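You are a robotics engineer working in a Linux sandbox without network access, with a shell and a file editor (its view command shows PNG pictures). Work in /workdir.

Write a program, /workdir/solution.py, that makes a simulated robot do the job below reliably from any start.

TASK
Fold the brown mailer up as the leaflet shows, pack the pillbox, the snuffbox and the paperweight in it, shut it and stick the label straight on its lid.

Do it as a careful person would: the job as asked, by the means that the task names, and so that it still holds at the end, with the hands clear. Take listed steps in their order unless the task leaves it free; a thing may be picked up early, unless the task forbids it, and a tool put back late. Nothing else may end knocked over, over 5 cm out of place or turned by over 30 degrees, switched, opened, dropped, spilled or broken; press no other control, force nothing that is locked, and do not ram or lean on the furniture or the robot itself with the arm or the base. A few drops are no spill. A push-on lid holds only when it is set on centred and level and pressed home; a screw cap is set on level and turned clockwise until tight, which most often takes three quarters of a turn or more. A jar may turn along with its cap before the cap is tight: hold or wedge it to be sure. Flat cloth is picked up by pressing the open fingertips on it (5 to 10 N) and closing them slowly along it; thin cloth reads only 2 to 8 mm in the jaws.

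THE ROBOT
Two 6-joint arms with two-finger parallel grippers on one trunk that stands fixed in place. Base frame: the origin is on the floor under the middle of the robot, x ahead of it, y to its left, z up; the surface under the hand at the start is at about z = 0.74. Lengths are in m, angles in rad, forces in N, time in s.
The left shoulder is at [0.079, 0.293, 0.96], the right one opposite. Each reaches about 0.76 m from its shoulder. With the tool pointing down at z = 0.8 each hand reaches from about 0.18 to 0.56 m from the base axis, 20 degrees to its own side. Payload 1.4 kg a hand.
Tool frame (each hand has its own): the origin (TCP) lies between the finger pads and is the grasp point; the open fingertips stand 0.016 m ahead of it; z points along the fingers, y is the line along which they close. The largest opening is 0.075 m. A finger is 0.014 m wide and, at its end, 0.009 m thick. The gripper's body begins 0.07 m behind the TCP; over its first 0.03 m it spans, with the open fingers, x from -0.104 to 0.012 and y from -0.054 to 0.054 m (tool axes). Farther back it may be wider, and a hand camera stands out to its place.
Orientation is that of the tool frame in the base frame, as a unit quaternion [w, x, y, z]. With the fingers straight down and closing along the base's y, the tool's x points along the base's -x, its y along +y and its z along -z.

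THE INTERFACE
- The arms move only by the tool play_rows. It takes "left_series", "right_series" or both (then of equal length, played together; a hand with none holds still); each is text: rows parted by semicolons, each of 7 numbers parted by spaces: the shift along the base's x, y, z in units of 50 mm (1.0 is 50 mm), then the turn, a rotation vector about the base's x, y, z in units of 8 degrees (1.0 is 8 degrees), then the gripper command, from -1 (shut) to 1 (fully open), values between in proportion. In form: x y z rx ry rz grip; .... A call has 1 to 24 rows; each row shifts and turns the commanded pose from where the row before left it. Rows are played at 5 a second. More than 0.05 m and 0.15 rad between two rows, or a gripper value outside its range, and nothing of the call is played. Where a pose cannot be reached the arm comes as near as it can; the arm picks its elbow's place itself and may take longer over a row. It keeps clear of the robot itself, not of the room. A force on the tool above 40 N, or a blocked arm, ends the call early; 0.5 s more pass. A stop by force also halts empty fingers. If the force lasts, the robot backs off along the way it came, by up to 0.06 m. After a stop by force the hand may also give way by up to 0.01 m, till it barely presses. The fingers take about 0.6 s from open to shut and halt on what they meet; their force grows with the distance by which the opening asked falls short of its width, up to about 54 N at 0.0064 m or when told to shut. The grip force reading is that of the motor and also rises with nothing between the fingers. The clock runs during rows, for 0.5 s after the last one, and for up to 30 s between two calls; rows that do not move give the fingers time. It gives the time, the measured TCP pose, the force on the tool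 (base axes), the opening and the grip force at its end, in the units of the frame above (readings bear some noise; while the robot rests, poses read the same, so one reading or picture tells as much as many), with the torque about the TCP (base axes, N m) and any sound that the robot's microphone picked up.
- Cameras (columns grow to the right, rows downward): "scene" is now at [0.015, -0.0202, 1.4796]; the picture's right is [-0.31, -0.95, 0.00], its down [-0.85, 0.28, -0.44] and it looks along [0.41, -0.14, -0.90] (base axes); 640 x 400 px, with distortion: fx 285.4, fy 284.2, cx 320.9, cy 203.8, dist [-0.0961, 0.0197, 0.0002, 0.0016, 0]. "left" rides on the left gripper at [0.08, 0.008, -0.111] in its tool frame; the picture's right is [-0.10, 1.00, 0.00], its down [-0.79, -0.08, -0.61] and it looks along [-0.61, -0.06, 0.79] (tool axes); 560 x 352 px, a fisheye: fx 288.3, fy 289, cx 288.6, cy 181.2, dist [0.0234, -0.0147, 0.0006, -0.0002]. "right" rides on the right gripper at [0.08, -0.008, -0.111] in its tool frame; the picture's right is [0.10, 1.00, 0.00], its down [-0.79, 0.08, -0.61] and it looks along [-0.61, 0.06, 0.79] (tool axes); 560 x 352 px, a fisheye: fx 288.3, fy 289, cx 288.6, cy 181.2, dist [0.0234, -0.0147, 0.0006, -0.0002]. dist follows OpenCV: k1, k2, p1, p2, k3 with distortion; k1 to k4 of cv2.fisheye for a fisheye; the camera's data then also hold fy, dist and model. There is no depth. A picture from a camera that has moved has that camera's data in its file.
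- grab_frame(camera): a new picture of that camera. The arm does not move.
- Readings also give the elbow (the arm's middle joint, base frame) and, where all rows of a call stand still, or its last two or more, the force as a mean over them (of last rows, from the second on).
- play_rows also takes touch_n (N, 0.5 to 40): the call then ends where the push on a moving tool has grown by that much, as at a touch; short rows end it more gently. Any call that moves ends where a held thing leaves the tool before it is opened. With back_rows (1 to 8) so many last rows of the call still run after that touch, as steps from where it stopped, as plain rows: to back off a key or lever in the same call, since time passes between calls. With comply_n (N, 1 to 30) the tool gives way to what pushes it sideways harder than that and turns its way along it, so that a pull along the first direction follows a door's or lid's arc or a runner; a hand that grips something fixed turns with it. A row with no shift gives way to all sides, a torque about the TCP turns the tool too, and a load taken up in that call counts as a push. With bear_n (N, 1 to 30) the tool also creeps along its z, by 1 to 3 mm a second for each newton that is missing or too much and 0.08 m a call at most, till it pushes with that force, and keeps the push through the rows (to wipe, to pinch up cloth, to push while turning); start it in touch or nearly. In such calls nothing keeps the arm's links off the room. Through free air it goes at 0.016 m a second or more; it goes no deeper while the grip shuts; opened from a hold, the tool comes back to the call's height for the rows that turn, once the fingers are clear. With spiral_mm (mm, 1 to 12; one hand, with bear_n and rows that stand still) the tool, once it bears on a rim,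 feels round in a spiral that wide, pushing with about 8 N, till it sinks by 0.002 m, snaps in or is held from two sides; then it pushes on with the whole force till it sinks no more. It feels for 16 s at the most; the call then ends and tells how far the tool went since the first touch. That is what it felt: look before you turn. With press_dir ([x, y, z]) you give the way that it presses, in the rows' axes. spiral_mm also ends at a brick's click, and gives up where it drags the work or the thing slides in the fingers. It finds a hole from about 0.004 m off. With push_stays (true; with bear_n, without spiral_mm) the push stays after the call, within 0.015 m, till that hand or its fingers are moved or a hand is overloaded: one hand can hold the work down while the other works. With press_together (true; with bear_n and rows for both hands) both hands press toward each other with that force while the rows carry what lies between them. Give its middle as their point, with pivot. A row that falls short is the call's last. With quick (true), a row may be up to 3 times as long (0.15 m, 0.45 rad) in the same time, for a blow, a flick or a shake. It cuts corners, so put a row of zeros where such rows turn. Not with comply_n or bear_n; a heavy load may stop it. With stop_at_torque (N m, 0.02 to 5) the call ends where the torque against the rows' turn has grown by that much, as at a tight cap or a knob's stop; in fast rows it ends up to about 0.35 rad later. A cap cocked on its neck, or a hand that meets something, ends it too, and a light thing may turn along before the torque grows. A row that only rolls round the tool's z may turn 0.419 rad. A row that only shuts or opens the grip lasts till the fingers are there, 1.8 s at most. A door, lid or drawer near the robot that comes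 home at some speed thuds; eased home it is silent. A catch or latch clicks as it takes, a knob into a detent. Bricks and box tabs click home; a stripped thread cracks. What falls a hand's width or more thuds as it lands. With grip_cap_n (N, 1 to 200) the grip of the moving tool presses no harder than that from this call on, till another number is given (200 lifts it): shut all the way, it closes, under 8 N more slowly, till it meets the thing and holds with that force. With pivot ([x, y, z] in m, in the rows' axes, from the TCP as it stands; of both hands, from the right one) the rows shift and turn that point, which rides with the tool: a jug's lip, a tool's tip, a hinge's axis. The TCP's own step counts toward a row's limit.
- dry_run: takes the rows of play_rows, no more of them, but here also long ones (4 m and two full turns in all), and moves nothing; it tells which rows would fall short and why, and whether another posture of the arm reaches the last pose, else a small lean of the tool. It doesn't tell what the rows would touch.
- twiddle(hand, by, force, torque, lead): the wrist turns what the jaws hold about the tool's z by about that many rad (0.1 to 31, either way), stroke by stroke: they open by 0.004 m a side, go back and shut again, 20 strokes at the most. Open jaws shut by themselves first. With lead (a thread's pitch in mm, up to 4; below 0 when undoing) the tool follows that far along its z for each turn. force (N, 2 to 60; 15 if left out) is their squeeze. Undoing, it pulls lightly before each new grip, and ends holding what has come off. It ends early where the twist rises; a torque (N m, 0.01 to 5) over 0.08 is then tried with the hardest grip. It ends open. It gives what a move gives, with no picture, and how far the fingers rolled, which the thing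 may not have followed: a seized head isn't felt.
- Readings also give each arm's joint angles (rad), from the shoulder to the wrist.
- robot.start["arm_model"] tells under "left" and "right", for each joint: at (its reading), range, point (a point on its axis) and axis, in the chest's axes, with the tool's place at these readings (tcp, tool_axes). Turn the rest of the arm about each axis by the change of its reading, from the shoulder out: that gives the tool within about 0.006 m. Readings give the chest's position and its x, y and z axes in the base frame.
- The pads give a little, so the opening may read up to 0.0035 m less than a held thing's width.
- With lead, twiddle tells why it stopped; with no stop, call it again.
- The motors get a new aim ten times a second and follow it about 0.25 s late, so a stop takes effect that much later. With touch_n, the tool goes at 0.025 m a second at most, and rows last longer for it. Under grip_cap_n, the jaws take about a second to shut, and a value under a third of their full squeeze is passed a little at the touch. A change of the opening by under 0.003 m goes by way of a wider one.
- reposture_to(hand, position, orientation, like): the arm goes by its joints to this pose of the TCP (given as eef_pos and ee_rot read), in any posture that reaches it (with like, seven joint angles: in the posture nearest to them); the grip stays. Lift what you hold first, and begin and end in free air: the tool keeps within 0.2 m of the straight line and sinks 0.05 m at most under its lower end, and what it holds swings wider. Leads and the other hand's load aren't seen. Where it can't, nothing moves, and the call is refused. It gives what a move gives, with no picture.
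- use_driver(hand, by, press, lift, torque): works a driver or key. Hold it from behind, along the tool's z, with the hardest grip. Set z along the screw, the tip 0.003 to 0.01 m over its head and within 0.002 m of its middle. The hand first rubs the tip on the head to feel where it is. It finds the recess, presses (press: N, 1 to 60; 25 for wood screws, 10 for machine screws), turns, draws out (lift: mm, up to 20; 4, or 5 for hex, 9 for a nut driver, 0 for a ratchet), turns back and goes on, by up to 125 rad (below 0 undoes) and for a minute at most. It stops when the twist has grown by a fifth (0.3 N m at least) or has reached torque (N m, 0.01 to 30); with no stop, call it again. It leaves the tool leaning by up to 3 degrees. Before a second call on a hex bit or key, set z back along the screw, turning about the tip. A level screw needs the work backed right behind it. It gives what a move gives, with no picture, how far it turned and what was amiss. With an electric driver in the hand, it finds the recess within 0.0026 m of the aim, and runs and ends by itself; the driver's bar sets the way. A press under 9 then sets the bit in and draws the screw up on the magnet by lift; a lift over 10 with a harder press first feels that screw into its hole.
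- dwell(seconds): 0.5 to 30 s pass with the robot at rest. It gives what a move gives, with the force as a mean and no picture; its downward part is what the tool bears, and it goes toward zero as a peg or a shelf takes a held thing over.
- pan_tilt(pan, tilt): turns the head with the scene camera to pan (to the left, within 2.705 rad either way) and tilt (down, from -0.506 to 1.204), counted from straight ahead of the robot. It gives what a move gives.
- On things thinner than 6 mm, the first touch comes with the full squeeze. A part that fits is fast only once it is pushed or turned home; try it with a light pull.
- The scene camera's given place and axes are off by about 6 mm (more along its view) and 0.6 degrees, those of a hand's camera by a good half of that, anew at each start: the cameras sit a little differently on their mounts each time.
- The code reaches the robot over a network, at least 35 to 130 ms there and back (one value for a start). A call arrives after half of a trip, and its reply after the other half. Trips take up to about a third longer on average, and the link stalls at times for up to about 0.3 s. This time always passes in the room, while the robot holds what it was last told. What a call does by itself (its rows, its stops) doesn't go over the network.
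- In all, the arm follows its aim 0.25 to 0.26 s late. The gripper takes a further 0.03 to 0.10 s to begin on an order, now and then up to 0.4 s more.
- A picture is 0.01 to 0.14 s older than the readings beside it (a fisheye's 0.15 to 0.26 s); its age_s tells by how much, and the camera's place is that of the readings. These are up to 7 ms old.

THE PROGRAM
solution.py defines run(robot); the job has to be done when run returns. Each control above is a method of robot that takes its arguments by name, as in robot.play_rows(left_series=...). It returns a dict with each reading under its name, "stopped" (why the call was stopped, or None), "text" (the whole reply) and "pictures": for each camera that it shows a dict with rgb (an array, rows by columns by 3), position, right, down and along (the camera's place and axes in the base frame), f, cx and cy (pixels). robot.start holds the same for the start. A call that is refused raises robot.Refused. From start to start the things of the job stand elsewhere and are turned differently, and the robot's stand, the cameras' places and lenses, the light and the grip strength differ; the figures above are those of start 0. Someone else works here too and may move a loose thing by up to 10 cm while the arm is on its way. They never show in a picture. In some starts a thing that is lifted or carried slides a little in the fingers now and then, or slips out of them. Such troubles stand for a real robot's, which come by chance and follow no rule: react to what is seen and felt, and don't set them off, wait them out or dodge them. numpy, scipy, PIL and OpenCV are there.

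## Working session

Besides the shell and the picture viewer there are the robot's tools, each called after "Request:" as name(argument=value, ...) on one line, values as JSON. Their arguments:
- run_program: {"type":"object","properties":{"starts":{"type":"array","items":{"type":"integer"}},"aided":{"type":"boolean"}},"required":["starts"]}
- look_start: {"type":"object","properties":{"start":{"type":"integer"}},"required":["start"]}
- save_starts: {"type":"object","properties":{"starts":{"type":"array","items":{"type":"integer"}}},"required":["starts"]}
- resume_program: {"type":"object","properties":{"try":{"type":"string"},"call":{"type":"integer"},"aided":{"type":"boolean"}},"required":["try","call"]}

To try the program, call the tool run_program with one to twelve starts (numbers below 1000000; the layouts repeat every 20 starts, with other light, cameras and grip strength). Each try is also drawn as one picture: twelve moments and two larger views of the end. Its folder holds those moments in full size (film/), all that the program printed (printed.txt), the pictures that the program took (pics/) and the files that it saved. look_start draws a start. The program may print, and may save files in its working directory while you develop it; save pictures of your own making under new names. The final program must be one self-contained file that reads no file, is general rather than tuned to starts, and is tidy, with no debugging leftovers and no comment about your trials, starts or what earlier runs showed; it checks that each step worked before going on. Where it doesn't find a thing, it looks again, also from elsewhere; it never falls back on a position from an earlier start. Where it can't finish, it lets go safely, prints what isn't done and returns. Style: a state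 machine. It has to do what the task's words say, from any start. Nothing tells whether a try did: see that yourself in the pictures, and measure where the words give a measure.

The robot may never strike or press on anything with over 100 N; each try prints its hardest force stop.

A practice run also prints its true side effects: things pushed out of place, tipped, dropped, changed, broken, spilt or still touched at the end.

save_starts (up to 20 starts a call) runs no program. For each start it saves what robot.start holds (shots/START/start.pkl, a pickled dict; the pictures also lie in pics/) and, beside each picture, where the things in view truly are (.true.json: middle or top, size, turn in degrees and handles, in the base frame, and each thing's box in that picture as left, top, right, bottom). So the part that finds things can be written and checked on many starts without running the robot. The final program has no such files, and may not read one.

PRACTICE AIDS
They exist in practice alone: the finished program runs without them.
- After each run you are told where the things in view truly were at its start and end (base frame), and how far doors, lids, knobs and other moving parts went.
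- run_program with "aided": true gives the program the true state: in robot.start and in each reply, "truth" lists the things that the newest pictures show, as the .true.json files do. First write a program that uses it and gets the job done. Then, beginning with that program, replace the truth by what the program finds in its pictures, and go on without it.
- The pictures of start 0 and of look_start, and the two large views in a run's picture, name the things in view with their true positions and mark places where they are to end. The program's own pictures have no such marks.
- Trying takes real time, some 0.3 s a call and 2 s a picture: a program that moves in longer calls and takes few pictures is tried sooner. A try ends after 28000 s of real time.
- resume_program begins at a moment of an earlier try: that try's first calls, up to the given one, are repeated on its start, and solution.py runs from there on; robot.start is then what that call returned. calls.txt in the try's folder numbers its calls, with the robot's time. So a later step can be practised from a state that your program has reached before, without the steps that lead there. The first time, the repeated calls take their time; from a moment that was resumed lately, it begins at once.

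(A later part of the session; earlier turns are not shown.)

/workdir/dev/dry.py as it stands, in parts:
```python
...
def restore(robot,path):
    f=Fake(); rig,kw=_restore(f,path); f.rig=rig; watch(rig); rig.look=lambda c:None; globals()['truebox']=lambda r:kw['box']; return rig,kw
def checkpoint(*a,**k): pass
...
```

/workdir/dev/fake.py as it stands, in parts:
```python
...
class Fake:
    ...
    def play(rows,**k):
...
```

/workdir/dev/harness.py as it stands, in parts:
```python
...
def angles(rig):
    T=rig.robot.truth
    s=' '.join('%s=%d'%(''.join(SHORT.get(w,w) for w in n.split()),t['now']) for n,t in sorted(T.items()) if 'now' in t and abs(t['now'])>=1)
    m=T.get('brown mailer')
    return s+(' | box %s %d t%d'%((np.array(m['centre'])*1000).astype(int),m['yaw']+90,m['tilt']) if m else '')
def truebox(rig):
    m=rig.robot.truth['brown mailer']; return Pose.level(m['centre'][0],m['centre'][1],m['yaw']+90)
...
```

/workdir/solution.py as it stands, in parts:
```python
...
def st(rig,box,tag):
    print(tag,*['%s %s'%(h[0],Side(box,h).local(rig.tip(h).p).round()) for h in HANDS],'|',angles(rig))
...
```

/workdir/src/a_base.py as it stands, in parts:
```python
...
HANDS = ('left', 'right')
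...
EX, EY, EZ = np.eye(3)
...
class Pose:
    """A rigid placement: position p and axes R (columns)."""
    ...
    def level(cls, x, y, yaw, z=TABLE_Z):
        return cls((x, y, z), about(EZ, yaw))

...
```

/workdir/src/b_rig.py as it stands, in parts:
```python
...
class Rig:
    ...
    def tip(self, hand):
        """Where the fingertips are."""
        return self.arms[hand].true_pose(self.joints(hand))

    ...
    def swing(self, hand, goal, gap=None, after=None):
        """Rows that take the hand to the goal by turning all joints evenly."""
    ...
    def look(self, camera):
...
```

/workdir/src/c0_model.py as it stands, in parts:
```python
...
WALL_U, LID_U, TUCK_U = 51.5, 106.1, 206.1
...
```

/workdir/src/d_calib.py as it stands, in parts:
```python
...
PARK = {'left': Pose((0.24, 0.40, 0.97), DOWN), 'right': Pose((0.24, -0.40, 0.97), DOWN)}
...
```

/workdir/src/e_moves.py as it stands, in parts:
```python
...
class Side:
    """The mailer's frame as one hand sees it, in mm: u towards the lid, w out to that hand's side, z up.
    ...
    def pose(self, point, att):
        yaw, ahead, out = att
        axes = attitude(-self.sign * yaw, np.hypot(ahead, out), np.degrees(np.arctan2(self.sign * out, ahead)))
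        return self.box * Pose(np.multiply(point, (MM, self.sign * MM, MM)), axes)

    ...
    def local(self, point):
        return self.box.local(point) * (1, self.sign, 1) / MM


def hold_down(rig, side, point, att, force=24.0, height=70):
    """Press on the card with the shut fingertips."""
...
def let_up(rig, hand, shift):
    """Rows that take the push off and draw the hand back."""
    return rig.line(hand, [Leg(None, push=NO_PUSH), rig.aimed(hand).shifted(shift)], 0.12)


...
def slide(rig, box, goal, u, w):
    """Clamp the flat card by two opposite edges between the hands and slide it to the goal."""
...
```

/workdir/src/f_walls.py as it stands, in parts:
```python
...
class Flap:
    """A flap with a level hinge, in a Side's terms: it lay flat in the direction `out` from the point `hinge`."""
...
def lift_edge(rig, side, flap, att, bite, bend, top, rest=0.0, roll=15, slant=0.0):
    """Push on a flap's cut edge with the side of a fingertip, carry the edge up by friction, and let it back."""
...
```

```bash
cd /workdir && cat src/c_blank.py src/d_calib.py dev/e0.py dev/geo.py dev/fake.py dev/dry.py dev/g1.py dev/off.py dev/build.py
```

```text
# ---------------------------------------------------------- the flat blank


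BLANK_EDGES = [[(256.2, 0), (256.2, 61)], [(235, 82.9), (211, 82.9)],
               [(198.9, 91), (184.5, 133.6), (152.3, 133.6), (132.4, 121.2)],
               [(104.5, 99), (103.6, 118.7), (88.6, 142.9), (58, 142.9)],
               [(48.9, 158), (46.3, 213.9), (13, 213.9)], [(-13, 213.9), (-46.3, 213.9), (-48.9, 158)],
               [(-58, 142.9), (-88.6, 142.9), (-103.6, 118.7), (-104.5, 99)], [(-106.7, 93), (-106.7, 13)]]
BLANK_HALF = [(256, 68), (242, 83), (207, 85), (199, 88), (184, 134), (152, 134), (108, 96), (104, 119), (89, 143),
              (53, 143), (49, 154), (46, 214), (-46, 214), (-49, 154), (-53, 143), (-89, 143), (-104, 119), (-107, 95)]
BLANK_SHAPE = np.array(BLANK_HALF + [(u, -v) for u, v in BLANK_HALF[::-1]]) * MM


def blank_outline():
    """Points along the blank's cut edges, with their outward directions."""
    points, outward = [], []
    for chain in BLANK_EDGES:
        chain = np.array(chain, float)
        for a, b in zip(chain, chain[1:]):
            count, along = int(np.linalg.norm(b - a) / 4), unit(b - a)
            for t in (np.arange(count) + 0.5) / count:
                u, v = a + t * (b - a)
                points += [(u, v, 0), (u, -v, 0)]
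                outward += [(along[1], -along[0], 0), (along[1], along[0], 0)]
    return np.array(points) * MM, np.array(outward)


def search_blank(view, around, reach, yaws):
    """The level pose near `around` at which the blank's shape fits the picture best, and how well."""
    cell, half = 0.003, 0.29
    size = int(2 * half / cell)
    ticks = np.arange(-reach - half, reach + half, cell)
    grid = np.stack([*np.meshgrid(around.p[0] + ticks, around.p[1] + ticks), np.full((len(ticks),) * 2, TABLE_Z)], -1)
    evidence = view.sample(view.card * 1.0 - view.table, view.project(grid))
    best = (-np.inf, None)
    for yaw in yaws:
        shape = np.zeros((size, size), np.uint8)
        corners = (BLANK_SHAPE @ about(EZ, yaw)[:2, :2].T + half) / cell
        cv2.fillPoly(shape, [np.round(corners * 8).astype(np.int32)], 1, shift=3)
        rim = cv2.dilate(shape, np.ones((17, 17), np.uint8))
        scores = cv2.matchTemplate(evidence, 2.0 * shape.astype(np.float32) - rim, cv2.TM_CCORR) / rim.sum()
        _, score, _, (column, row) = cv2.minMaxLoc(scores)
        if score > best[0]:
            best = score, Pose.level(around.p[0] - reach + column * cell, around.p[1] - reach + row * cell, yaw)
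    return best[1], best[0]


def card_edges(view, pixels, normals, reach):
    """Along each normal, the offset at which card gives way to table, and whether it does."""
    offsets = np.arange(-reach - 4, reach + 4.1, 0.5)
    spots = pixels[:, None] + offsets[:, None] * normals[:, None]
    warmth, red = view.sample(view.warmth, spots, np.nan), view.sample(view.red, spots, np.nan)
    fits = (red[:, :-12] > 0.025) & (red[:, :-12] < 0.17) & (red[:, 12:] < -0.05)
    strength = np.where(fits, warmth[:, 4:-8] - warmth[:, 8:-4] - 0.3 * np.abs(offsets[6:-6]), -np.inf)
    first = np.nan_to_num(strength, nan=-np.inf).argmax(axis=1)
    window = np.take_along_axis(warmth, first[:, None] + np.arange(13), axis=1)
    share = (window - window[:, -1:]) / np.maximum(window[:, :1] - window[:, -1:], 1)
    found = offsets[first] + 0.5 * (share.sum(axis=1) - 0.5)
    return found, fits.any(axis=1) & np.isfinite(found)


def camera_from_blank(view, blank, camera, reaches=(12, 8, 5, 3, 3), spread=(0.02, 0.06)):
    """The camera's pose by the flat blank's outline, with the weight matrix of that measure."""
    points, outward = blank_outline()
    points, outward = blank.apply(points), outward @ blank.R.T
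    facing = ((camera.p - points) * outward).sum(axis=1) > 0
    points[:, 2] += np.where(facing, 0.5 * MM, 2.1 * MM)
    step, spread = np.zeros(6), np.repeat(spread, 3)
    for reach in reaches:
        pose = camera.nudged(step)
        pixels, normals = view.normals(points, np.cross(outward, EZ), pose)
        normals *= np.sign(((view.project(points + MM * outward, pose) - pixels) * normals).sum(axis=1))[:, None]
        offsets, seen = card_edges(view, pixels, normals, reach)
        if seen.sum() < 70:
            return None, None
        found = (pixels + offsets[:, None] * normals)[seen]

        def residuals(s):
            misses = ((view.project(points[seen], camera.nudged(s)) - found) * normals[seen]).sum(axis=1)
            return np.r_[misses, s / spread * 0.5]

        fit = least_squares(residuals, step, loss='cauchy', f_scale=reach / 6, x_scale=spread)
        step = fit.x
    if np.median(np.abs(fit.fun[:-6])) > 0.4:
        return None, None
    doubt = np.linalg.inv(fit.jac.T @ fit.jac / 0.25) + np.diag([0.0005] * 3 + [0.001] * 3) ** 2
    return camera.nudged(step), np.linalg.cholesky(np.linalg.inv(doubt)).T


# ------------------------------------------------------------- calibration

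PARK = {'left': Pose((0.24, 0.40, 0.97), DOWN), 'right': Pose((0.24, -0.40, 0.97), DOWN)}
CALIBRATION_VIEWS = [(0, 0, 0, 0.30), (45, 25, -90, 0.27), (90, 0, 0, 0.29), (70, 30, 180, 0.25),
                     (0, 30, -90, 0.25), (-60, 30, -120, 0.26), (-70, 10, -90, 0.28), (20, 15, 150, 0.27)]


def looking_at(hand, target, yaw, lean, towards, distance):
    """The tip pose that has the target in its camera's view; angles are given for the right hand."""
    R = attitude(-SIDE[hand] * yaw, lean, -SIDE[hand] * towards)
    return Pose(target - R @ (np.array([-0.42, 0, 0.907]) * distance + (0.08, 0, -0.127)), R)


def calibrate_hand(rig, hand, blank):
    arm, views = rig.arms[hand], []
    target = blank.apply((0.05, 0.04 * SIDE[hand], 0))
    target[0] = max(target[0], 0.35)
    for spec in CALIBRATION_VIEWS:
        pose = looking_at(hand, target, *spec)
        pose.p[0] = max(pose.p[0], 0.28)
        rig.play({hand: rig.swing(hand, pose, OPENING)})
        rig.grip(hand, OPENING)
        view = rig.look(hand)
        views.append(view)
        seen, _ = search_blank(view, blank, 0.045, blank.yaw + np.arange(-8, 9, 2))
        camera, weight = camera_from_blank(view, blank, blank * seen.inverse() * view.pose)
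        if camera is not None:
            print(hand,spec,view.pose.step_to(camera)*1000)
            arm.sightings.append((view.joints, camera, weight))
            arm.calibrate()
    arm.mount = fit_mount(views, arm.given_mount)
    print(arm.given_mount.step_to(arm.mount)*1000, arm.calibrate(), arm.errors*1000)
def run(robot):
    rig=Rig(Spy(robot))
    rig.play({h:rig.swing(h,PARK[h]) for h in HANDS})
    v=rig.look('scene')
    blank=truebox(rig)
    for h in HANDS:
        calibrate_hand(rig,h,blank)
        rig.play({h:rig.swing(h,PARK[h])})
    v=rig.look('scene')
    cam,_=camera_from_blank(v,blank,v.pose,(8,5,3,3),(0.006,0.01))
    rig.scene_error=v.pose.inverse()*cam
    checkpoint(rig,'cal',box=blank)
    print(os.listdir('/workdir'))
# offline geometry: hands, arms, box, clearances, drawing
exec(open('/workdir/dev/off.py').read())
from scipy.spatial import ConvexHull
S0=start(16); ARMS={h:Arm(h,S0) for h in HANDS}
def boxpts(x,y,z): return np.array([(a,b,c) for a in x for b in y for c in z],float)
def cyl(cx,r,z0,z1): return np.array([(cx+r*np.cos(a),r*np.sin(a),z) for a in np.arange(8)*np.pi/4 for z in (z0,z1)])
class Piece:
    def __init__(s,pts,step=9):
        s.v=np.array(pts)*MM; h=ConvexHull(s.v); s.eq=np.unique(h.equations.round(6),axis=0); s.tri=h.simplices; s.n=h.equations[:,:3]
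        P=[]
        for t in s.tri:
            for a,b in ((0,1),(1,2),(2,0)):
                A,B=s.v[t[a]],s.v[t[b]]; k=int(np.linalg.norm(B-A)/(step*MM))+1
                P+=list(A+(B-A)*np.linspace(0,1,k+1)[:,None])
        P=np.array(P); _,i=np.unique((P/(step*MM*0.8)).round(),axis=0,return_index=True); s.pts=np.vstack([P[i],s.v])
    def sdf(s,P): return (P@s.eq[:,:3].T+s.eq[:,3]).max(axis=1)
_f1=np.vstack([boxpts((-6,6),(0,7),(0,)),boxpts((-22,7),(0,8),(-21,))]); _f2=np.vstack([boxpts((-22,7),(0,8),(-21,)),boxpts((-72,11),(0,28),(-80,-86))])
FING={s:[Piece(f*(1,s,1),6 if f is _f1 else 9) for f in (_f1,_f2)] for s in (1,-1)}
BODY={'body':Piece(boxpts((-104,12),(-54,54),(-86,-116)),12),'motor':Piece(cyl(-44,33,-116,-170),14),'cam':Piece(boxpts((62,98),(-22,22),(-108,-146)),12),'stalk':Piece(boxpts((-15,65),(-8,8),(-130,-146)),14)}
def hand_pieces(pose,gap):
    out=[(n,pose,p) for n,p in BODY.items()]
    for s in (1,-1):
        for k,p in enumerate(FING[s]): out.append((('tip','finger')[k],pose*Pose((0,s*gap/2,0)),p))
    return out
def links(hand,q):
    _,P,A=ARMS[hand].chain(q); out=[]
    for a,b,r in ((1,2,.042),(2,3,.038),(3,4,.038),(4,5,.035)):
        for t in np.linspace(0,1,7 if a<3 else 3): out.append(np.r_[P[a]+(P[b]-P[a])*t,r])
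    d=A[4]*np.sign(A[4]@(P[4]-P[5]))
    out+=[np.r_[P[4]+d*t,0.036] for t in (0.025,0.05)]
    return np.array(out)
def _grid(o):
    c=(o[:,:2]*1000).astype(np.float32); lo,hi=c.min(0),c.max(0)
    G=[(u,v) for u in np.arange(lo[0]+3,hi[0],7) for v in np.arange(lo[1]+3,hi[1],7) if cv2.pointPolygonTest(c,(float(u),float(v)),False)>0]
    for a,b in zip(c,np.roll(c,1,0)): G+=list(a+(b-a)*np.linspace(0,1,int(np.linalg.norm(b-a)/4)+1,endpoint=False)[:,None])
    return np.c_[G,[1.4]*len(G)]*MM
GRID={n:_grid(p.outline) for n,p in PANELS.items()}
class Scene:
    def __init__(s,box,angles):
        s.box,s.angles=box,angles; s.poses=panel_poses(box,angles)
        s.pts=np.vstack([s.poses[n].apply(g) for n,g in GRID.items()]); s.own=np.concatenate([[n]*len(g) for n,g in GRID.items()])
        s.up=s.pts[:,2]>TABLE_Z+0.004
def block_d(P): return np.maximum(P[:,0]-0.15,P[:,2]-0.84)
def clear(hand,pose,gap,scene,touch=(),q=None,other=None):
    "dict of clearances in mm; touch = panels the tips may touch"
    out={}
    q,miss=ARMS[hand].solve(pose,ARMS[hand].home if q is None else q,true=False)
    lim=ARMS[hand].limits; out['reach']=(-miss*1000-5 if miss>1e-3 else np.degrees(np.minimum(q-lim[:,0],lim[:,1]-q).min()),'j%d'%(np.minimum(q-lim[:,0],lim[:,1]-q).argmin()+1))
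    pcs=hand_pieces(pose,gap); L=links(hand,q)
    P,own=scene.pts[scene.up],scene.own[scene.up]; free=~np.isin(own,list(touch)); best=(99,'')
    for n,T,p in pcs:
        sel=free if n=='tip' else slice(None)
        if len(P[sel]):
            d=p.sdf(T.local(P[sel]))*1000-1.4
            if n=='finger': d=d+np.where(free,0,4)
            i=d.argmin(); best=min(best,(d[i],n+'/'+own[sel][i]))
    if len(P):
        d=(np.linalg.norm(P[::3,None]-L[:,:3],axis=2)-L[:,3]).min()*1000; best=min(best,(d,'link'))
    out['card']=best
    out['table']=min(((T.apply(p.v)[:,2].min()-TABLE_Z)*1000,n) for n,T,p in pcs if n not in('tip','finger'))
    out['block']=min(min((block_d(T.apply(p.pts)).min()*1000-12,n) for n,T,p in pcs),((block_d(L[7:,:3])-L[7:,3]).min()*1000-12,'link'))
    if other is not None:
        oh,opose,ogap,oq=other; opcs=hand_pieces(opose,ogap); OL=links(oh,oq); OP=np.vstack([T.apply(p.pts) for n,T,p in opcs]); MP=np.vstack([T.apply(p.pts) for n,T,p in pcs])
        b=min((p.sdf(T.local(OP)).min()*1000,n) for n,T,p in pcs)
        b=min(b,((np.linalg.norm(L[:,None,:3]-OL[:,:3],axis=2)-L[:,None,3]-OL[:,3]).min()*1000,'links'))
        b=min(b,((np.linalg.norm(OP[::2,None]-L[:,:3],axis=2)-L[:,3]).min()*1000,'link'),((np.linalg.norm(MP[::2,None]-OL[:,:3],axis=2)-OL[:,3]).min()*1000,'olink'))
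        out['other']=(b[0]-15,b[1])
    return out,q
def fmt(c): return ' '.join('%s %d(%s)'%(k,v[0],v[1]) for k,v in c.items())
def draw(scene,hands,az,el,size=420,scale=850,centre=None):
    d=np.array([cosd(el)*cosd(az),cosd(el)*sind(az),-sind(el)]); r=np.array([sind(az),-cosd(az),0]); dn=np.cross(d,r)
    c=scene.box.apply((0.02,0,0.08)) if centre is None else centre
    im=np.full((size,size,3),235,np.uint8); zb=np.full((size,size),1e9)
    def tri(V,col):
        X=np.c_[(V-c)@r*scale+size/2,(V-c)@dn*scale+size/2]; Z=(V-c)@d
        m=np.zeros((size,size),np.uint8); cv2.fillPoly(m,[np.round(X).astype(np.int32)],1); yy,xx=np.nonzero(m)
        if not len(xx): return
        k=np.linalg.lstsq(np.c_[X,np.ones(len(X))],Z,rcond=None)[0]; z=np.clip(k[0]*xx+k[1]*yy+k[2],Z.min(),Z.max()); ok=z<zb[yy,xx]
        zb[yy[ok],xx[ok]]=z[ok]; im[yy[ok],xx[ok]]=col
    tri(np.array([(0.17,-.5,.739),(0.7,-.5,.739),(0.7,.5,.739),(0.17,.5,.739)]),(150,190,180))
    for i,(n,p) in enumerate(PANELS.items()):
        T=scene.poses[n]; tri(T.apply(p.outline),np.array([225,180,110])*(0.6+0.3*abs(T.R[:,2]@unit((0.3,0.5,0.8)))+0.04*(i%3)))
    for h,pose,gap,q in hands:
        col=np.array((90,90,220) if h=='left' else (220,80,80))
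        for n,T,p in hand_pieces(pose,gap):
            for t,nn in zip(p.tri,p.n):
                if (T.R@nn)@d<0: tri(T.apply(p.v[t]),col*(0.45+0.55*abs((T.R@nn)@unit((0.3,0.5,0.8)))))
        P=ARMS[h].chain(q)[1]; X=np.c_[(P-c)@r*scale+size/2,(P-c)@dn*scale+size/2]; cv2.polylines(im,[X.astype(np.int32)],False,col.tolist(),2)
    return im
def sheet(frames,name='/workdir/v/geo.png',views=((0,30),(90,3),(0,89))):
    cv2.imwrite(name,np.vstack([np.hstack([draw(s,h,*v,size=330,scale=680) for s,h in frames]) for v in views])[...,::-1])
exec(open('/workdir/dev/geo.py').read())
class Fake:
    "offline robot: follows commands exactly"
    Refused=Exception
    def __init__(s): s.start=S0; s.rig=None; s.verbose=False
    def play_rows(s,**k):
        if s.verbose:
            for a,b in k.items(): print(a); print(np.array([[float(x) for x in r.split()] for r in b.split(';')])*[50,50,50,8,8,8,1])
        r=dict(s.rig.reply); r['stopped']=None; r['text']=''
        for h in HANDS:
            q=s.rig.row[h].joints; T=s.rig.arms[h].read_pose(q)*TIP.inverse(); x,y,z,w=Rotation.from_matrix(T.R).as_quat()
            r[h+'_eef_pos']=T.p; r[h+'_ee_rot']=[w,x,y,z]; r[h+'_joint angles']=np.insert(q,2,0); r[h+'_finger_gap']=s.rig.row[h].gap
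        return r
    def dwell(s,**k): return s.rig.reply
def fake(path):
    f=Fake(); rig,kw=restore(f,path); f.rig=rig; return rig,kw,f
def blockm(hand,q,gap):
    pose=ARMS[hand].read_pose(q); L=links(hand,q)
    return min(min((block_d(T.apply(p.pts)).min()*1000-20,n) for n,T,p in hand_pieces(pose,gap)),((block_d(L[7:,:3])-L[7:,3]).min()*1000-20,'link'))
SCENE=[None]; TOUCH=[()]
def watch(rig,every=2):
    "print worst margins of each play"
    orig=rig.play
    def play(rows,**k):
        n=max(len(r) for r in rows.values()); R={h:(rows[h]+[rows[h][-1]]*n)[:n] if h in rows else [rig.row[h]]*n for h in HANDS}
        W={}
        def note(k,v,i):
            if k not in W or v[0]<W[k][0]: W[k]=(v[0],'%s@%d/%d'%(v[1],i,n))
        for i in sorted(set(list(range(0,n,every))+[n-1])):
            C={}
            for h in HANDS:
                r=R[h][i]; tip,P,A=rig.arms[h].chain(r.joints); C[h]=r.joints+np.cross(A,tip.p-P)@r.push/JOINT_STIFFNESS
            for h in rows:
                r=R[h][i]; lim=rig.arms[h].limits; m=np.minimum(C[h]-lim[:,0],lim[:,1]-C[h])
                note(h[0]+'.lim',(np.degrees(m.min()),'j%d'%(m.argmin()+1)),i); note(h[0]+'.block',blockm(h,C[h],r.gap),i)
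                o=OTHER[h]; sc=SCENE[0](i/max(n-1,1)) if callable(SCENE[0]) else SCENE[0] or Scene(Pose.level(2,0,0),{})
                c,_=clear(h,rig.arms[h].true_pose(r.joints),r.gap,sc,TOUCH[0],r.joints)
                note(h[0]+'.table',c['table'],i)
                if SCENE[0]: note(h[0]+'.card',c['card'],i)
            c,_=clear('left',ARMS['left'].read_pose(C['left']),R['left'][i].gap,Scene(Pose.level(2,0,0),{}),(),C['left'],('right',ARMS['right'].read_pose(C['right']),R['right'][i].gap,C['right']))
            note('other',c['other'],i)
        import inspect; print('%-16s'%'<'.join(f.function[:9] for f in inspect.stack()[1:3]),fmt({k:v for k,v in W.items() if v[0]<(12 if 'lim' in k or 'card' in k else 25)}))
        return orig(rows,**k)
    rig.play=play
Spy.__getattr__=lambda s,name:getattr(s.r,name)
# run a probe offline, printing margins: python3 dev/dry.py dev/e2.py
import sys
exec(open('/workdir/dev/fake.py').read())
_restore=restore
def restore(robot,path):
    f=Fake(); rig,kw=_restore(f,path); f.rig=rig; watch(rig); rig.look=lambda c:None; globals()['truebox']=lambda r:kw['box']; return rig,kw
def checkpoint(*a,**k): pass
exec(open(sys.argv[1]).read()); run(None)
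exec(open('/workdir/dev/fake.py').read())
box=Pose.level(0.305,0,-1);L,R=Side(box,'left'),Side(box,'right')
sc=Scene(box,{'back':80,'lid':12,'left wing':12})
for hatt in ((90,-12,15),(90,-18,25)):
  hp=R.pose((-4,5,0),hatt); c,hq=clear('right',hp,0,sc); print(fmt(c))
  wp=L.pose((61,104,126),(-45,3,15)); c,q=clear('left',wp,0,sc,('left wing',),other=('right',hp,0,hq)); print(fmt(c))
box=Pose.level(0.35,0,0);L,R=Side(box,'left'),Side(box,'right')
f=Flap((WALL_U,104,1.4),EX,143)
for hp_,hatt in (((-15,10,3),(90,-42,8)),((-20,20,3),(90,-40,20)),((-25,30,3),(75,-38,25))):
  hp=L.pose(hp_,hatt); tip,P,A=ARMS['left'].chain(clear('left',hp,0,sc)[1]); hq=clear('left',hp,0,sc)[1]
  print(hatt,'cmd block',blockm('left',hq+np.cross(A,tip.p-P)@(2,0,-16)/JOINT_STIFFNESS,0))
  for th,p,att in ((36,f.point(36)+(20,0,-28),(-45,-12,15)),(60,f.point(60)+(7,0,-28),(-45,-10,15)),(90,f.point(90,116,6),(-45,0,15)),(110,f.point(110,116,6),(-45,5,15)),(125,f.point(125,116,6),(-45,10,15)),(153,f.point(153,116,6),(-45,10,15))):
    sc=Scene(box,{'back':th-6*(th>36),'lid':10*(th>36)})
    c,hq=clear('left',hp,0,sc)
    c2,q=clear('right',R.pose(p,att),0,sc,touch=('right wing',),other=('left',hp,0,hq))
    print(th,'H',fmt(c),'| W',fmt(c2))
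# offline: load src + harness, and a start
import glob,pickle,sys
exec(''.join(open(p).read() for p in sorted(glob.glob('/workdir/src/*.py'))+['/workdir/dev/harness.py']))
def start(n): return pickle.load(open('/workdir/shots/%d/start.pkl'%n,'rb'))
import json
def things(n):
    d=json.load(open('/workdir/shots/%d/pics/000_scene.true.json'%n))
    if not isinstance(d,list): d=[v for v in d.values() if isinstance(v,list) and v and isinstance(v[0],dict)][0]
    return {t['name']:t for t in d}
import sys,glob
parts=sorted(glob.glob('/workdir/src/*.py'))+sys.argv[1:]
open('/workdir/solution.py','w').write(''.join(open(p).read() for p in parts))
compile(open('/workdir/solution.py').read(),'solution.py','exec')
```

```bash
cd /workdir && ls runs | tail -5; ls runs/035_start16 runs/035_start16/film; ls v | head -50
```

```text
031_start16
032_start16
033_start16
034_start16
035_start16
runs/035_start16:
calls.txt
film
film.png
p3.pkl
pics
printed.txt
solution.py

runs/035_start16/film:
00_74s.png
01_84s.png
02_96s.png
03_102s.png
04_112s.png
05_120s.png
06_134s.png
07_143s.png
08_151s.png
09_159s.png
10_168s.png
11_168s.png
a.png
geo.png
leaf_a.png
m0.png
m12.png
m16.png
m4.png
m8.png
mosaic.png
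s0.png
sc.png
top.png
```

View /workdir/runs/035_start16/film.png

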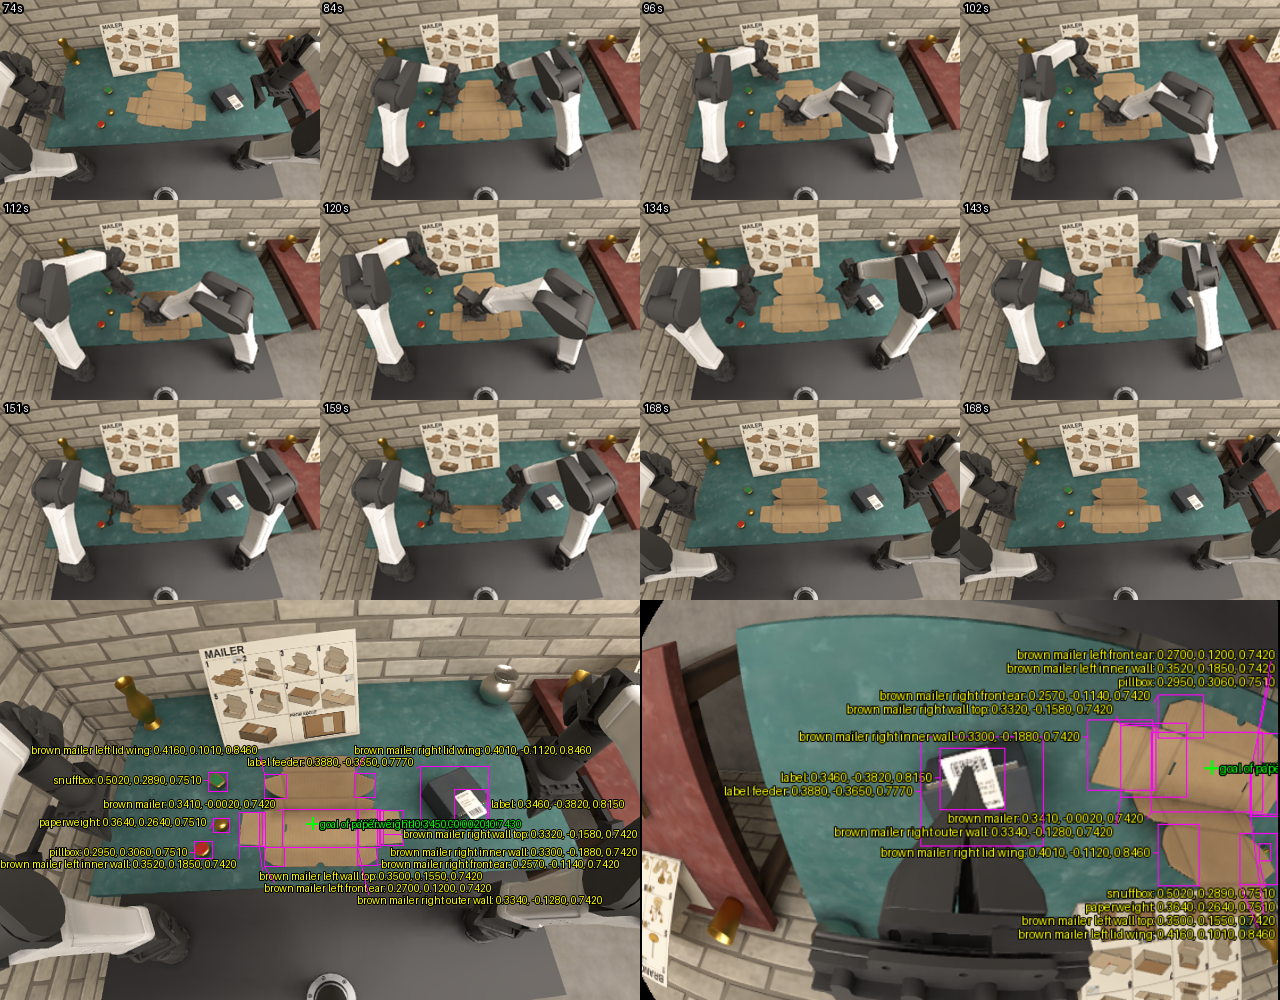

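View /workdir/v/leaf_a.png

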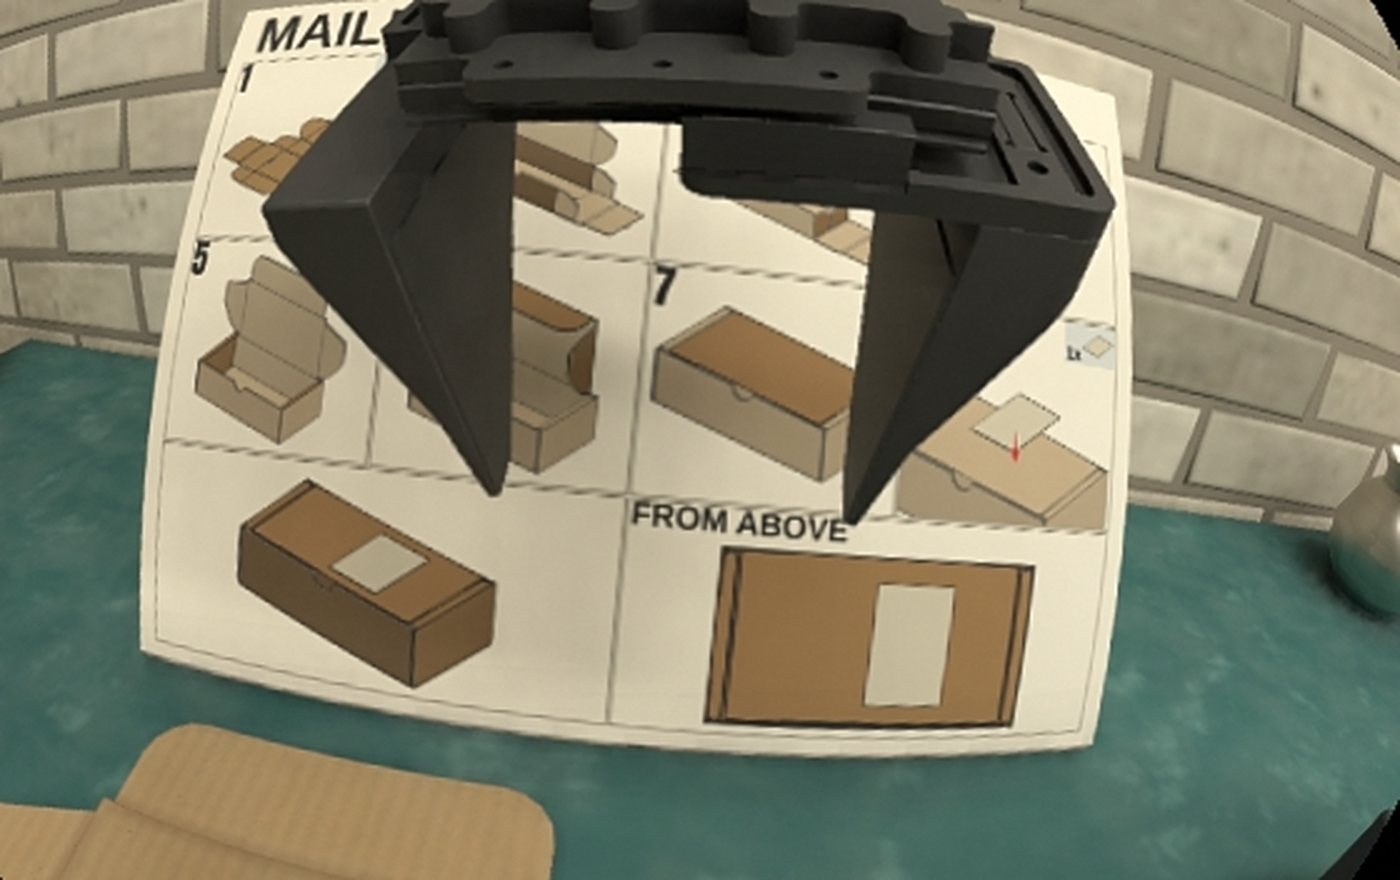

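```bash
cd /workdir && cat runs/035_start16/printed.txt; python3 - <<'E'
import json
d=json.load(open('/workdir/shots/16/pics/000_scene.true.json'))
print(json.dumps(d)[:6000])
E
```

```text
  top [-38.4 108.4  55.2] [-49.8 104.   58.1] LBe=-8 LFe=1 Llidw=2 RBe=-1 Rlidw=22 | box [341  -2 741] -3 t0
  held LBe=-8 LFe=1 Llidw=2 RBe=-4 Rlidw=22 | box [341  -2 741] -3 t0
off l [ -2. 135.   0.] r [ 98. 106. 165.] | B=79 LBe=-1 LFe=1 Llidw=2 lid=1 Rlidw=10 | box [341  -2 741] -3 t0
end l [-115.  397.  231.] r [-102.  402.  229.] | LFe=1 Llidw=2 Rlidw=10 | box [341  -2 742] -3 t0
CHECKPOINT p3 call 85
{"time_s": 0.0, "things": [{"name": "brown mailer", "centre": [0.369, -0.034, 0.741], "size": [0.196, 0.103, 0.003], "yaw": -101.0, "tilt": 0, "foot_top_z": [0.74, 0.743], "box": [293, 196, 369, 239]}, {"name": "pillbox", "centre": [0.295, 0.306, 0.751], "size": [0.04, 0.04, 0.022], "yaw": -124.0, "tilt": 0, "foot_top_z": [0.74, 0.762], "box": [194, 241, 212, 258]}, {"name": "brown mailer inside", "top": [0.373, -0.035, 0.743], "size": [0.152, 0.076], "yaw": -101.0}, {"name": "snuffbox", "centre": [0.502, 0.289, 0.751], "size": [0.034, 0.05, 0.022], "yaw": -43.0, "tilt": 0, "foot_top_z": [0.74, 0.762]}, {"name": "paperweight", "centre": [0.364, 0.264, 0.751], "size": [0.038, 0.038, 0.023], "yaw": -109.0, "tilt": 0, "foot_top_z": [0.74, 0.763], "box": [213, 218, 229, 232]}, {"name": "label", "centre": [0.346, -0.382, 0.815], "size": [0.05, 0.075, 0.0], "yaw": -68.0, "tilt": 0, "foot_top_z": [0.815, 0.816], "box": [454, 189, 487, 220]}, {"name": "label feeder", "centre": [0.388, -0.365, 0.777], "size": [0.12, 0.118, 0.075], "yaw": -68.0, "tilt": 0, "foot_top_z": [0.74, 0.815], "box": [420, 166, 489, 227]}, {"name": "brown mailer left front ear", "centre": [0.316, 0.096, 0.741], "handles":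 [[0.323, 0.112, 0.741]], "moves": "turns", "axis": [0.98, -0.2, 0.0], "pivot": [0.31, 0.075, 0.741], "now": -0.0, "shut_open": [90.0, 0.0], "box": [273, 230, 294, 249]}, {"name": "brown mailer left inner wall", "centre": [0.406, 0.149, 0.741], "handles": [[0.41, 0.168, 0.741]], "moves": "turns", "axis": [0.98, -0.2, 0.0], "pivot": [0.401, 0.123, 0.741], "now": -0.0, "shut_open": [90.0, 0.0], "box": [251, 194, 277, 227]}, {"name": "brown mailer left wall top", "centre": [0.4, 0.12, 0.741], "moves": "turns", "axis": [0.98, -0.2, 0.0], "pivot": [0.399, 0.117, 0.741], "now": -0.0, "shut_open": [90.0, 0.0], "box": [270, 195, 280, 227]}, {"name": "brown mailer left outer wall", "centre": [0.394, 0.09, 0.741], "moves": "turns", "axis": [0.98, -0.2, 0.0], "pivot": [0.389, 0.063, 0.741], "now": -0.0, "shut_open": [90.0, 0.0], "box": [272, 194, 299, 231]}, {"name": "brown mailer front wall", "centre": [0.292, -0.018, 0.741], "moves": "turns", "axis": [0.2, 0.98, 0.0], "pivot": [0.319, -0.024, 0.741], "now": 0.0, "shut_open": [90.0, 0.0], "box": [289, 231, 366, 260]}, {"name": "brown mailer left back ear", "centre": [0.469, 0.066, 0.741], "handles": [[0.468, 0.084, 0.741]], "moves": "turns", "axis": [0.98, -0.2, 0.0], "pivot": [0.466, 0.044, 0.741], "now": 0.0, "shut_open": [90.0, 0.0], "box": [284, 180, 303, 196]}, {"name": "brown mailer right inner wall", "centre": [0.333, -0.217, 0.741], "handles": [[0.329, -0.236, 0.741]], "moves": "turns", "axis": [-0.98, 0.2, 0.0], "pivot": [0.338, -0.191, 0.741], "now": 0.0, "shut_open": [90.0, 0.0], "box": [390, 208, 412, 243]}, {"name": "brown mailer back wall", "centre": [0.447, -0.049, 0.741], "moves": "turns", "axis": [-0.2, -0.98, 0.0], "pivot": [0.42, -0.044, 0.741], "now": -0.0, "shut_open": [90.0, 0.0], "box": [300, 180, 370, 204]},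 {"name": "brown mailer right wall top", "centre": [0.339, -0.188, 0.741], "moves": "turns", "axis": [-0.98, 0.2, 0.0], "pivot": [0.339, -0.184, 0.741], "now": -0.0, "shut_open": [90.0, 0.0], "box": [388, 208, 392, 241]}]}
```

```bash
cd /workdir && cat > dev/e2.py <<'E'
def park(rig):
    rig.play({h:rig.swing(h,PARK[h]) for h in HANDS}); rig.look('scene')
def run(robot):
    rig,kw=restore(robot,'/workdir/runs/035_start16/p3.pkl'); box=kw['box']
    goal=Pose.level(0.385,0,0)
    slide(rig,box,goal,-25,214); park(rig); box=truebox(rig) if rig.robot.truth else goal; st(rig,box,'slid')
    checkpoint(rig,'p4',box=box)
    L,R=Side(box,'left'),Side(box,'right')
    hold_down(rig,L,(0,-20,3),(90,0,50),26)
    rig.play({'right':rig.swing('right',R.pose((-125,24,60),(80,0,25)),0)})
    f=Flap((-WALL_U,24,1.4),-EX,55.2)
    lift_edge(rig,R,f,(80,0,25),10.5,6.5,70,roll=15); st(rig,box,'off')
    rig.play({'right':let_up(rig,'right',(0,-0.03,0.06))})
    rig.play({'left':let_up(rig,'left',(0,0.03,0.08))})
    park(rig); st(rig,box,'end')
    checkpoint(rig,'p5',box=truebox(rig))
E
python3 dev/dry.py dev/e2.py
```

```text
slide<run        
slide<run        
park<run         l.lim 10(j4@8/9) r.lim 9(j4@8/9)Traceback (most recent call last):
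  File "/workdir/dev/dry.py", line 8, in <module>
    exec(open(sys.argv[1]).read()); run(None)
                                    ~~~^^^^^^
  File "<string>", line 6, in run
NameError: name 'st' is not defined. Did you mean: 'set'?
```

```bash
cd /workdir && cat >> dev/harness.py <<'E'
def st(rig,box,tag):
    print(tag,*['%s %s'%(h[0],Side(box,h).local(rig.tip(h).p).round()) for h in HANDS],'|',angles(rig))
E
python3 dev/dry.py dev/e2.py
```

```text
slide<run        
slide<run        
park<run         l.lim 10(j4@8/9) r.lim 9(j4@8/9)
slid l [-145.  400.  230.] r [-145.  400.  230.] | 
hold_down<run    l.table -2(cam@22/29)
run<<module>     other 15(body@14/15)
stroke<lift_edge l.table -2(cam@0/10) other 2(body@8/10)
  start [-4.  -0.  -2.4]
stroke<lift_edge l.table -2(cam@0/12) other 5(body@0/12)
  top [-74.4  24.   50.9] 
stroke<lift_edge l.table -2(cam@0/8) other 7(body@6/8)
off l [  0. -20.   3.] r [-131.   24.   28.] | 
run<<module>     other 8(body@0/4)
run<<module>     l.table -2(cam@0/11) other 4(body@8/11)
park<run         l.lim 10(j4@15/16) r.lim 9(j4@12/16)
end l [-145.  400.  230.] r [-145.  400.  230.] | 
```

```bash
cd /workdir && sed -i 's/hold_down(rig,L,(0,-20,3),(90,0,50),26)/hold_down(rig,L,(0,-14,3),(90,0,42),26)/; s/(80,0,25)/(80,0,32)/g' dev/e2.py && python3 dev/dry.py dev/e2.py && python3 dev/build.py dev/harness.py dev/e2.py
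```

```text
slide<run        
slide<run        
park<run         l.lim 10(j4@8/9) r.lim 9(j4@8/9)
slid l [-145.  400.  230.] r [-145.  400.  230.] | 
hold_down<run    l.table 17(cam@22/30)
run<<module>     other 9(body@13/14)
stroke<lift_edge l.table 17(cam@0/10) other 1(body@6/10)
  start [-4.  -0.  -2.4]
stroke<lift_edge l.table 17(cam@0/12) other 0(body@0/12)
  top [-74.4  24.   50.9] 
stroke<lift_edge l.table 17(cam@0/8) other 2(body@6/8)
off l [  0. -14.   3.] r [-131.   24.   28.] | 
run<<module>     other 5(body@0/4)
run<<module>     l.table 17(cam@0/11) other 4(body@10/11)
park<run         l.lim 10(j4@14/15) r.lim 9(j4@12/15)
end l [-145.  400.  230.] r [-145.  400.  230.] | 
```

Request:
resume_program(try="035_start16", call=85, aided=true)

```text
start 16: the program ran to its end; ended at 207 s after 15 calls; force stops 1, the hardest at 40 N; side effects: none; picture: runs/036_start16/film.png
truly, at the start (base frame, m): brown mailer middle [0.369, -0.034, 0.741], turned -101.0 degrees; pillbox middle [0.295, 0.306, 0.751], turned -124.0 degrees; brown mailer inside top [0.373, -0.035, 0.743], turned -101.0 degrees; snuffbox middle [0.502, 0.289, 0.751], turned -43.0 degrees; paperweight middle [0.364, 0.264, 0.751], turned -109.0 degrees; label middle [0.346, -0.382, 0.815], turned -68.0 degrees; label feeder middle [0.388, -0.365, 0.777], turned -68.0 degrees; brown mailer left front ear middle [0.316, 0.096, 0.741], turned to -0.0 degrees (shut 90.0, open 0.0); brown mailer left inner wall middle [0.406, 0.149, 0.741], turned to -0.0 degrees (shut 90.0, open 0.0); brown mailer left wall top middle [0.4, 0.12, 0.741], turned to -0.0 degrees (shut 90.0, open 0.0); brown mailer left outer wall middle [0.394, 0.09, 0.741], turned to -0.0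 degrees (shut 90.0, open 0.0); brown mailer front wall middle [0.292, -0.018, 0.741], turned to 0.0 degrees (shut 90.0, open 0.0); brown mailer left back ear middle [0.469, 0.066, 0.741], turned to 0.0 degrees (shut 90.0, open 0.0); brown mailer right inner wall middle [0.333, -0.217, 0.741], turned to 0.0 degrees (shut 90.0, open 0.0); brown mailer back wall middle [0.447, -0.049, 0.741], turned to -0.0 degrees (shut 90.0, open 0.0); brown mailer right wall top middle [0.339, -0.188, 0.741], turned to -0.0 degrees (shut 90.0, open 0.0)
truly, at the end (base frame, m): brown mailer middle [0.382, -0.002, 0.741], turned -92.0 degrees; pillbox middle [0.295, 0.306, 0.751], turned -124.0 degrees; brown mailer inside top [0.386, -0.003, 0.743], turned -92.0 degrees; snuffbox middle [0.502, 0.289, 0.751], turned -43.0 degrees; paperweight middle [0.364, 0.264, 0.751], turned -109.0 degrees; label middle [0.346, -0.382, 0.815], turned -68.0 degrees; label feeder middle [0.388, -0.365, 0.777], turned -68.0 degrees; brown mailer right inner wall middle [0.375, -0.189, 0.742], turned to -0.0 degrees (shut 90.0, open 0.0); brown mailer left inner wall middle [0.39, 0.184, 0.742], turned to -0.0 degrees (shut 90.0, open 0.0); brown mailer right wall top middle [0.376, -0.159, 0.742], turned to -0.0 degrees (shut 90.0, open 0.0); brown mailer right front ear middle [0.3, -0.117, 0.742], turned to 0.0 degrees (shut 90.0, open 0.0); brown mailer left wall top middle [0.389, 0.154, 0.742], turned to 0.4 degrees (shut 90.0, open 0.0); brown mailer right lid wing middle [0.449, -0.112, 0.845], turned to 10.7 degrees (shut 90.0, open 0.0); brown mailer left front ear middle [0.31, 0.118, 0.742], turned to 1.3 degrees (shut 90.0, open 0.0); brown mailer right outer wall middle [0.377, -0.128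, 0.742], turned to 0.1 degrees (shut 90.0, open 0.0); brown mailer left outer wall middle [0.388, 0.123, 0.742], turned to 0.3 degrees (shut 90.0, open 0.0)
truly, parts that move: brown mailer left front ear turns from 90 (shut) to 0 (open) degrees: -0 at the start, -0 to 1.4 on the way, 1.3 at the end; brown mailer left inner wall turns from 90 (shut) to 0 (open) degrees: -0 at the start, -0 to -0 on the way, -0 at the end; brown mailer left wall top turns from 90 (shut) to 0 (open) degrees: -0 at the start, -0 to 0.9 on the way, 0.4 at the end; brown mailer left outer wall turns from 90 (shut) to 0 (open) degrees: -0 at the start, -0.1 to 1.2 on the way, 0.3 at the end; brown mailer front wall turns from 90 (shut) to 0 (open) degrees: 0 at the start, 0 to 0 on the way, 0 at the end; brown mailer left back ear turns from 90 (shut) to 0 (open) degrees: 0 at the start, -15.6 to 0.2 on the way, -2.7 at the end; brown mailer right inner wall turns from 90 (shut) to 0 (open) degrees: 0 at the start, -0.1 to 0 on the way, -0 at the end; brown mailer back wall turns from 90 (shut) to 0 (open) degrees: -0 at the start, -0 to 79.5 on the way, 77 at the end
slid l [-157.  398.  232.] r [-130.  404.  230.] | LFe=1 Llidw=2 Rlidw=10 | box [382  -2 741] -2 t0
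CHECKPOINT p4 call 90
   [call 94] stopped in row 9 (right hand): the force on the tool passed its limit at 40 N (the readings are from after the stop); the commanded pose is now the measured one ['stopped in row 9 (right hand): the force on the tool passed its limit at 40 N (the readings are from after the stop); the commanded pose is now the measured one']
  start [-22.3   4.1   1.4]
  top [-54.6  36.5  59.7] B=77 LBe=-2 LFe=1 lid=1 RBe=-1 | box [382  -2 741] -2 t0
off l [  1. -15.   6.] r [-143.   28.   30.] | B=77 LBe=-2 LFe=1 lid=1 RBe=-1 Rlidw=10 | box [382  -2 741] -2 t0
end l [-167.  404.  219.] r [-124.  403.  229.] | LFe=1 Rlidw=10 | box [382  -2 741] -2 t0
CHECKPOINT p5 call 100
```

View /workdir/runs/036_start16/film.png

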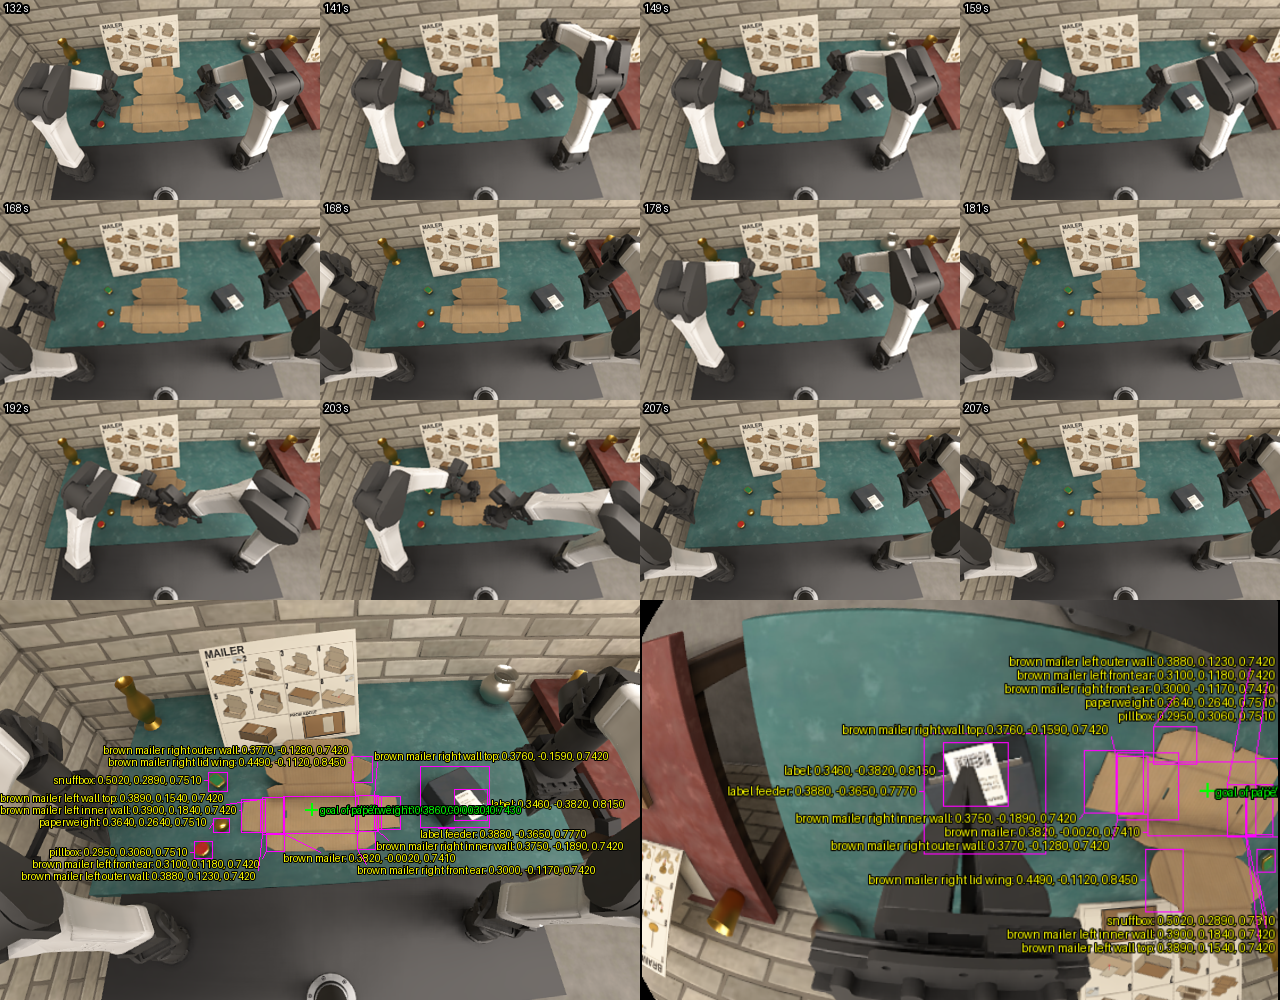

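```bash
cd /workdir && tail -12 runs/036_start16/calls.txt | cut -c1-700
```

```text
89 180.8 s play_rows
90 180.9 s grab_frame
91 186.4 s play_rows
92 188.2 s play_rows
93 191.8 s play_rows
94 194.2 s play_rows
95 197.5 s play_rows
96 199.7 s play_rows
97 201.2 s play_rows
98 202.8 s play_rows
99 206.7 s play_rows
100 206.8 s grab_frame
```

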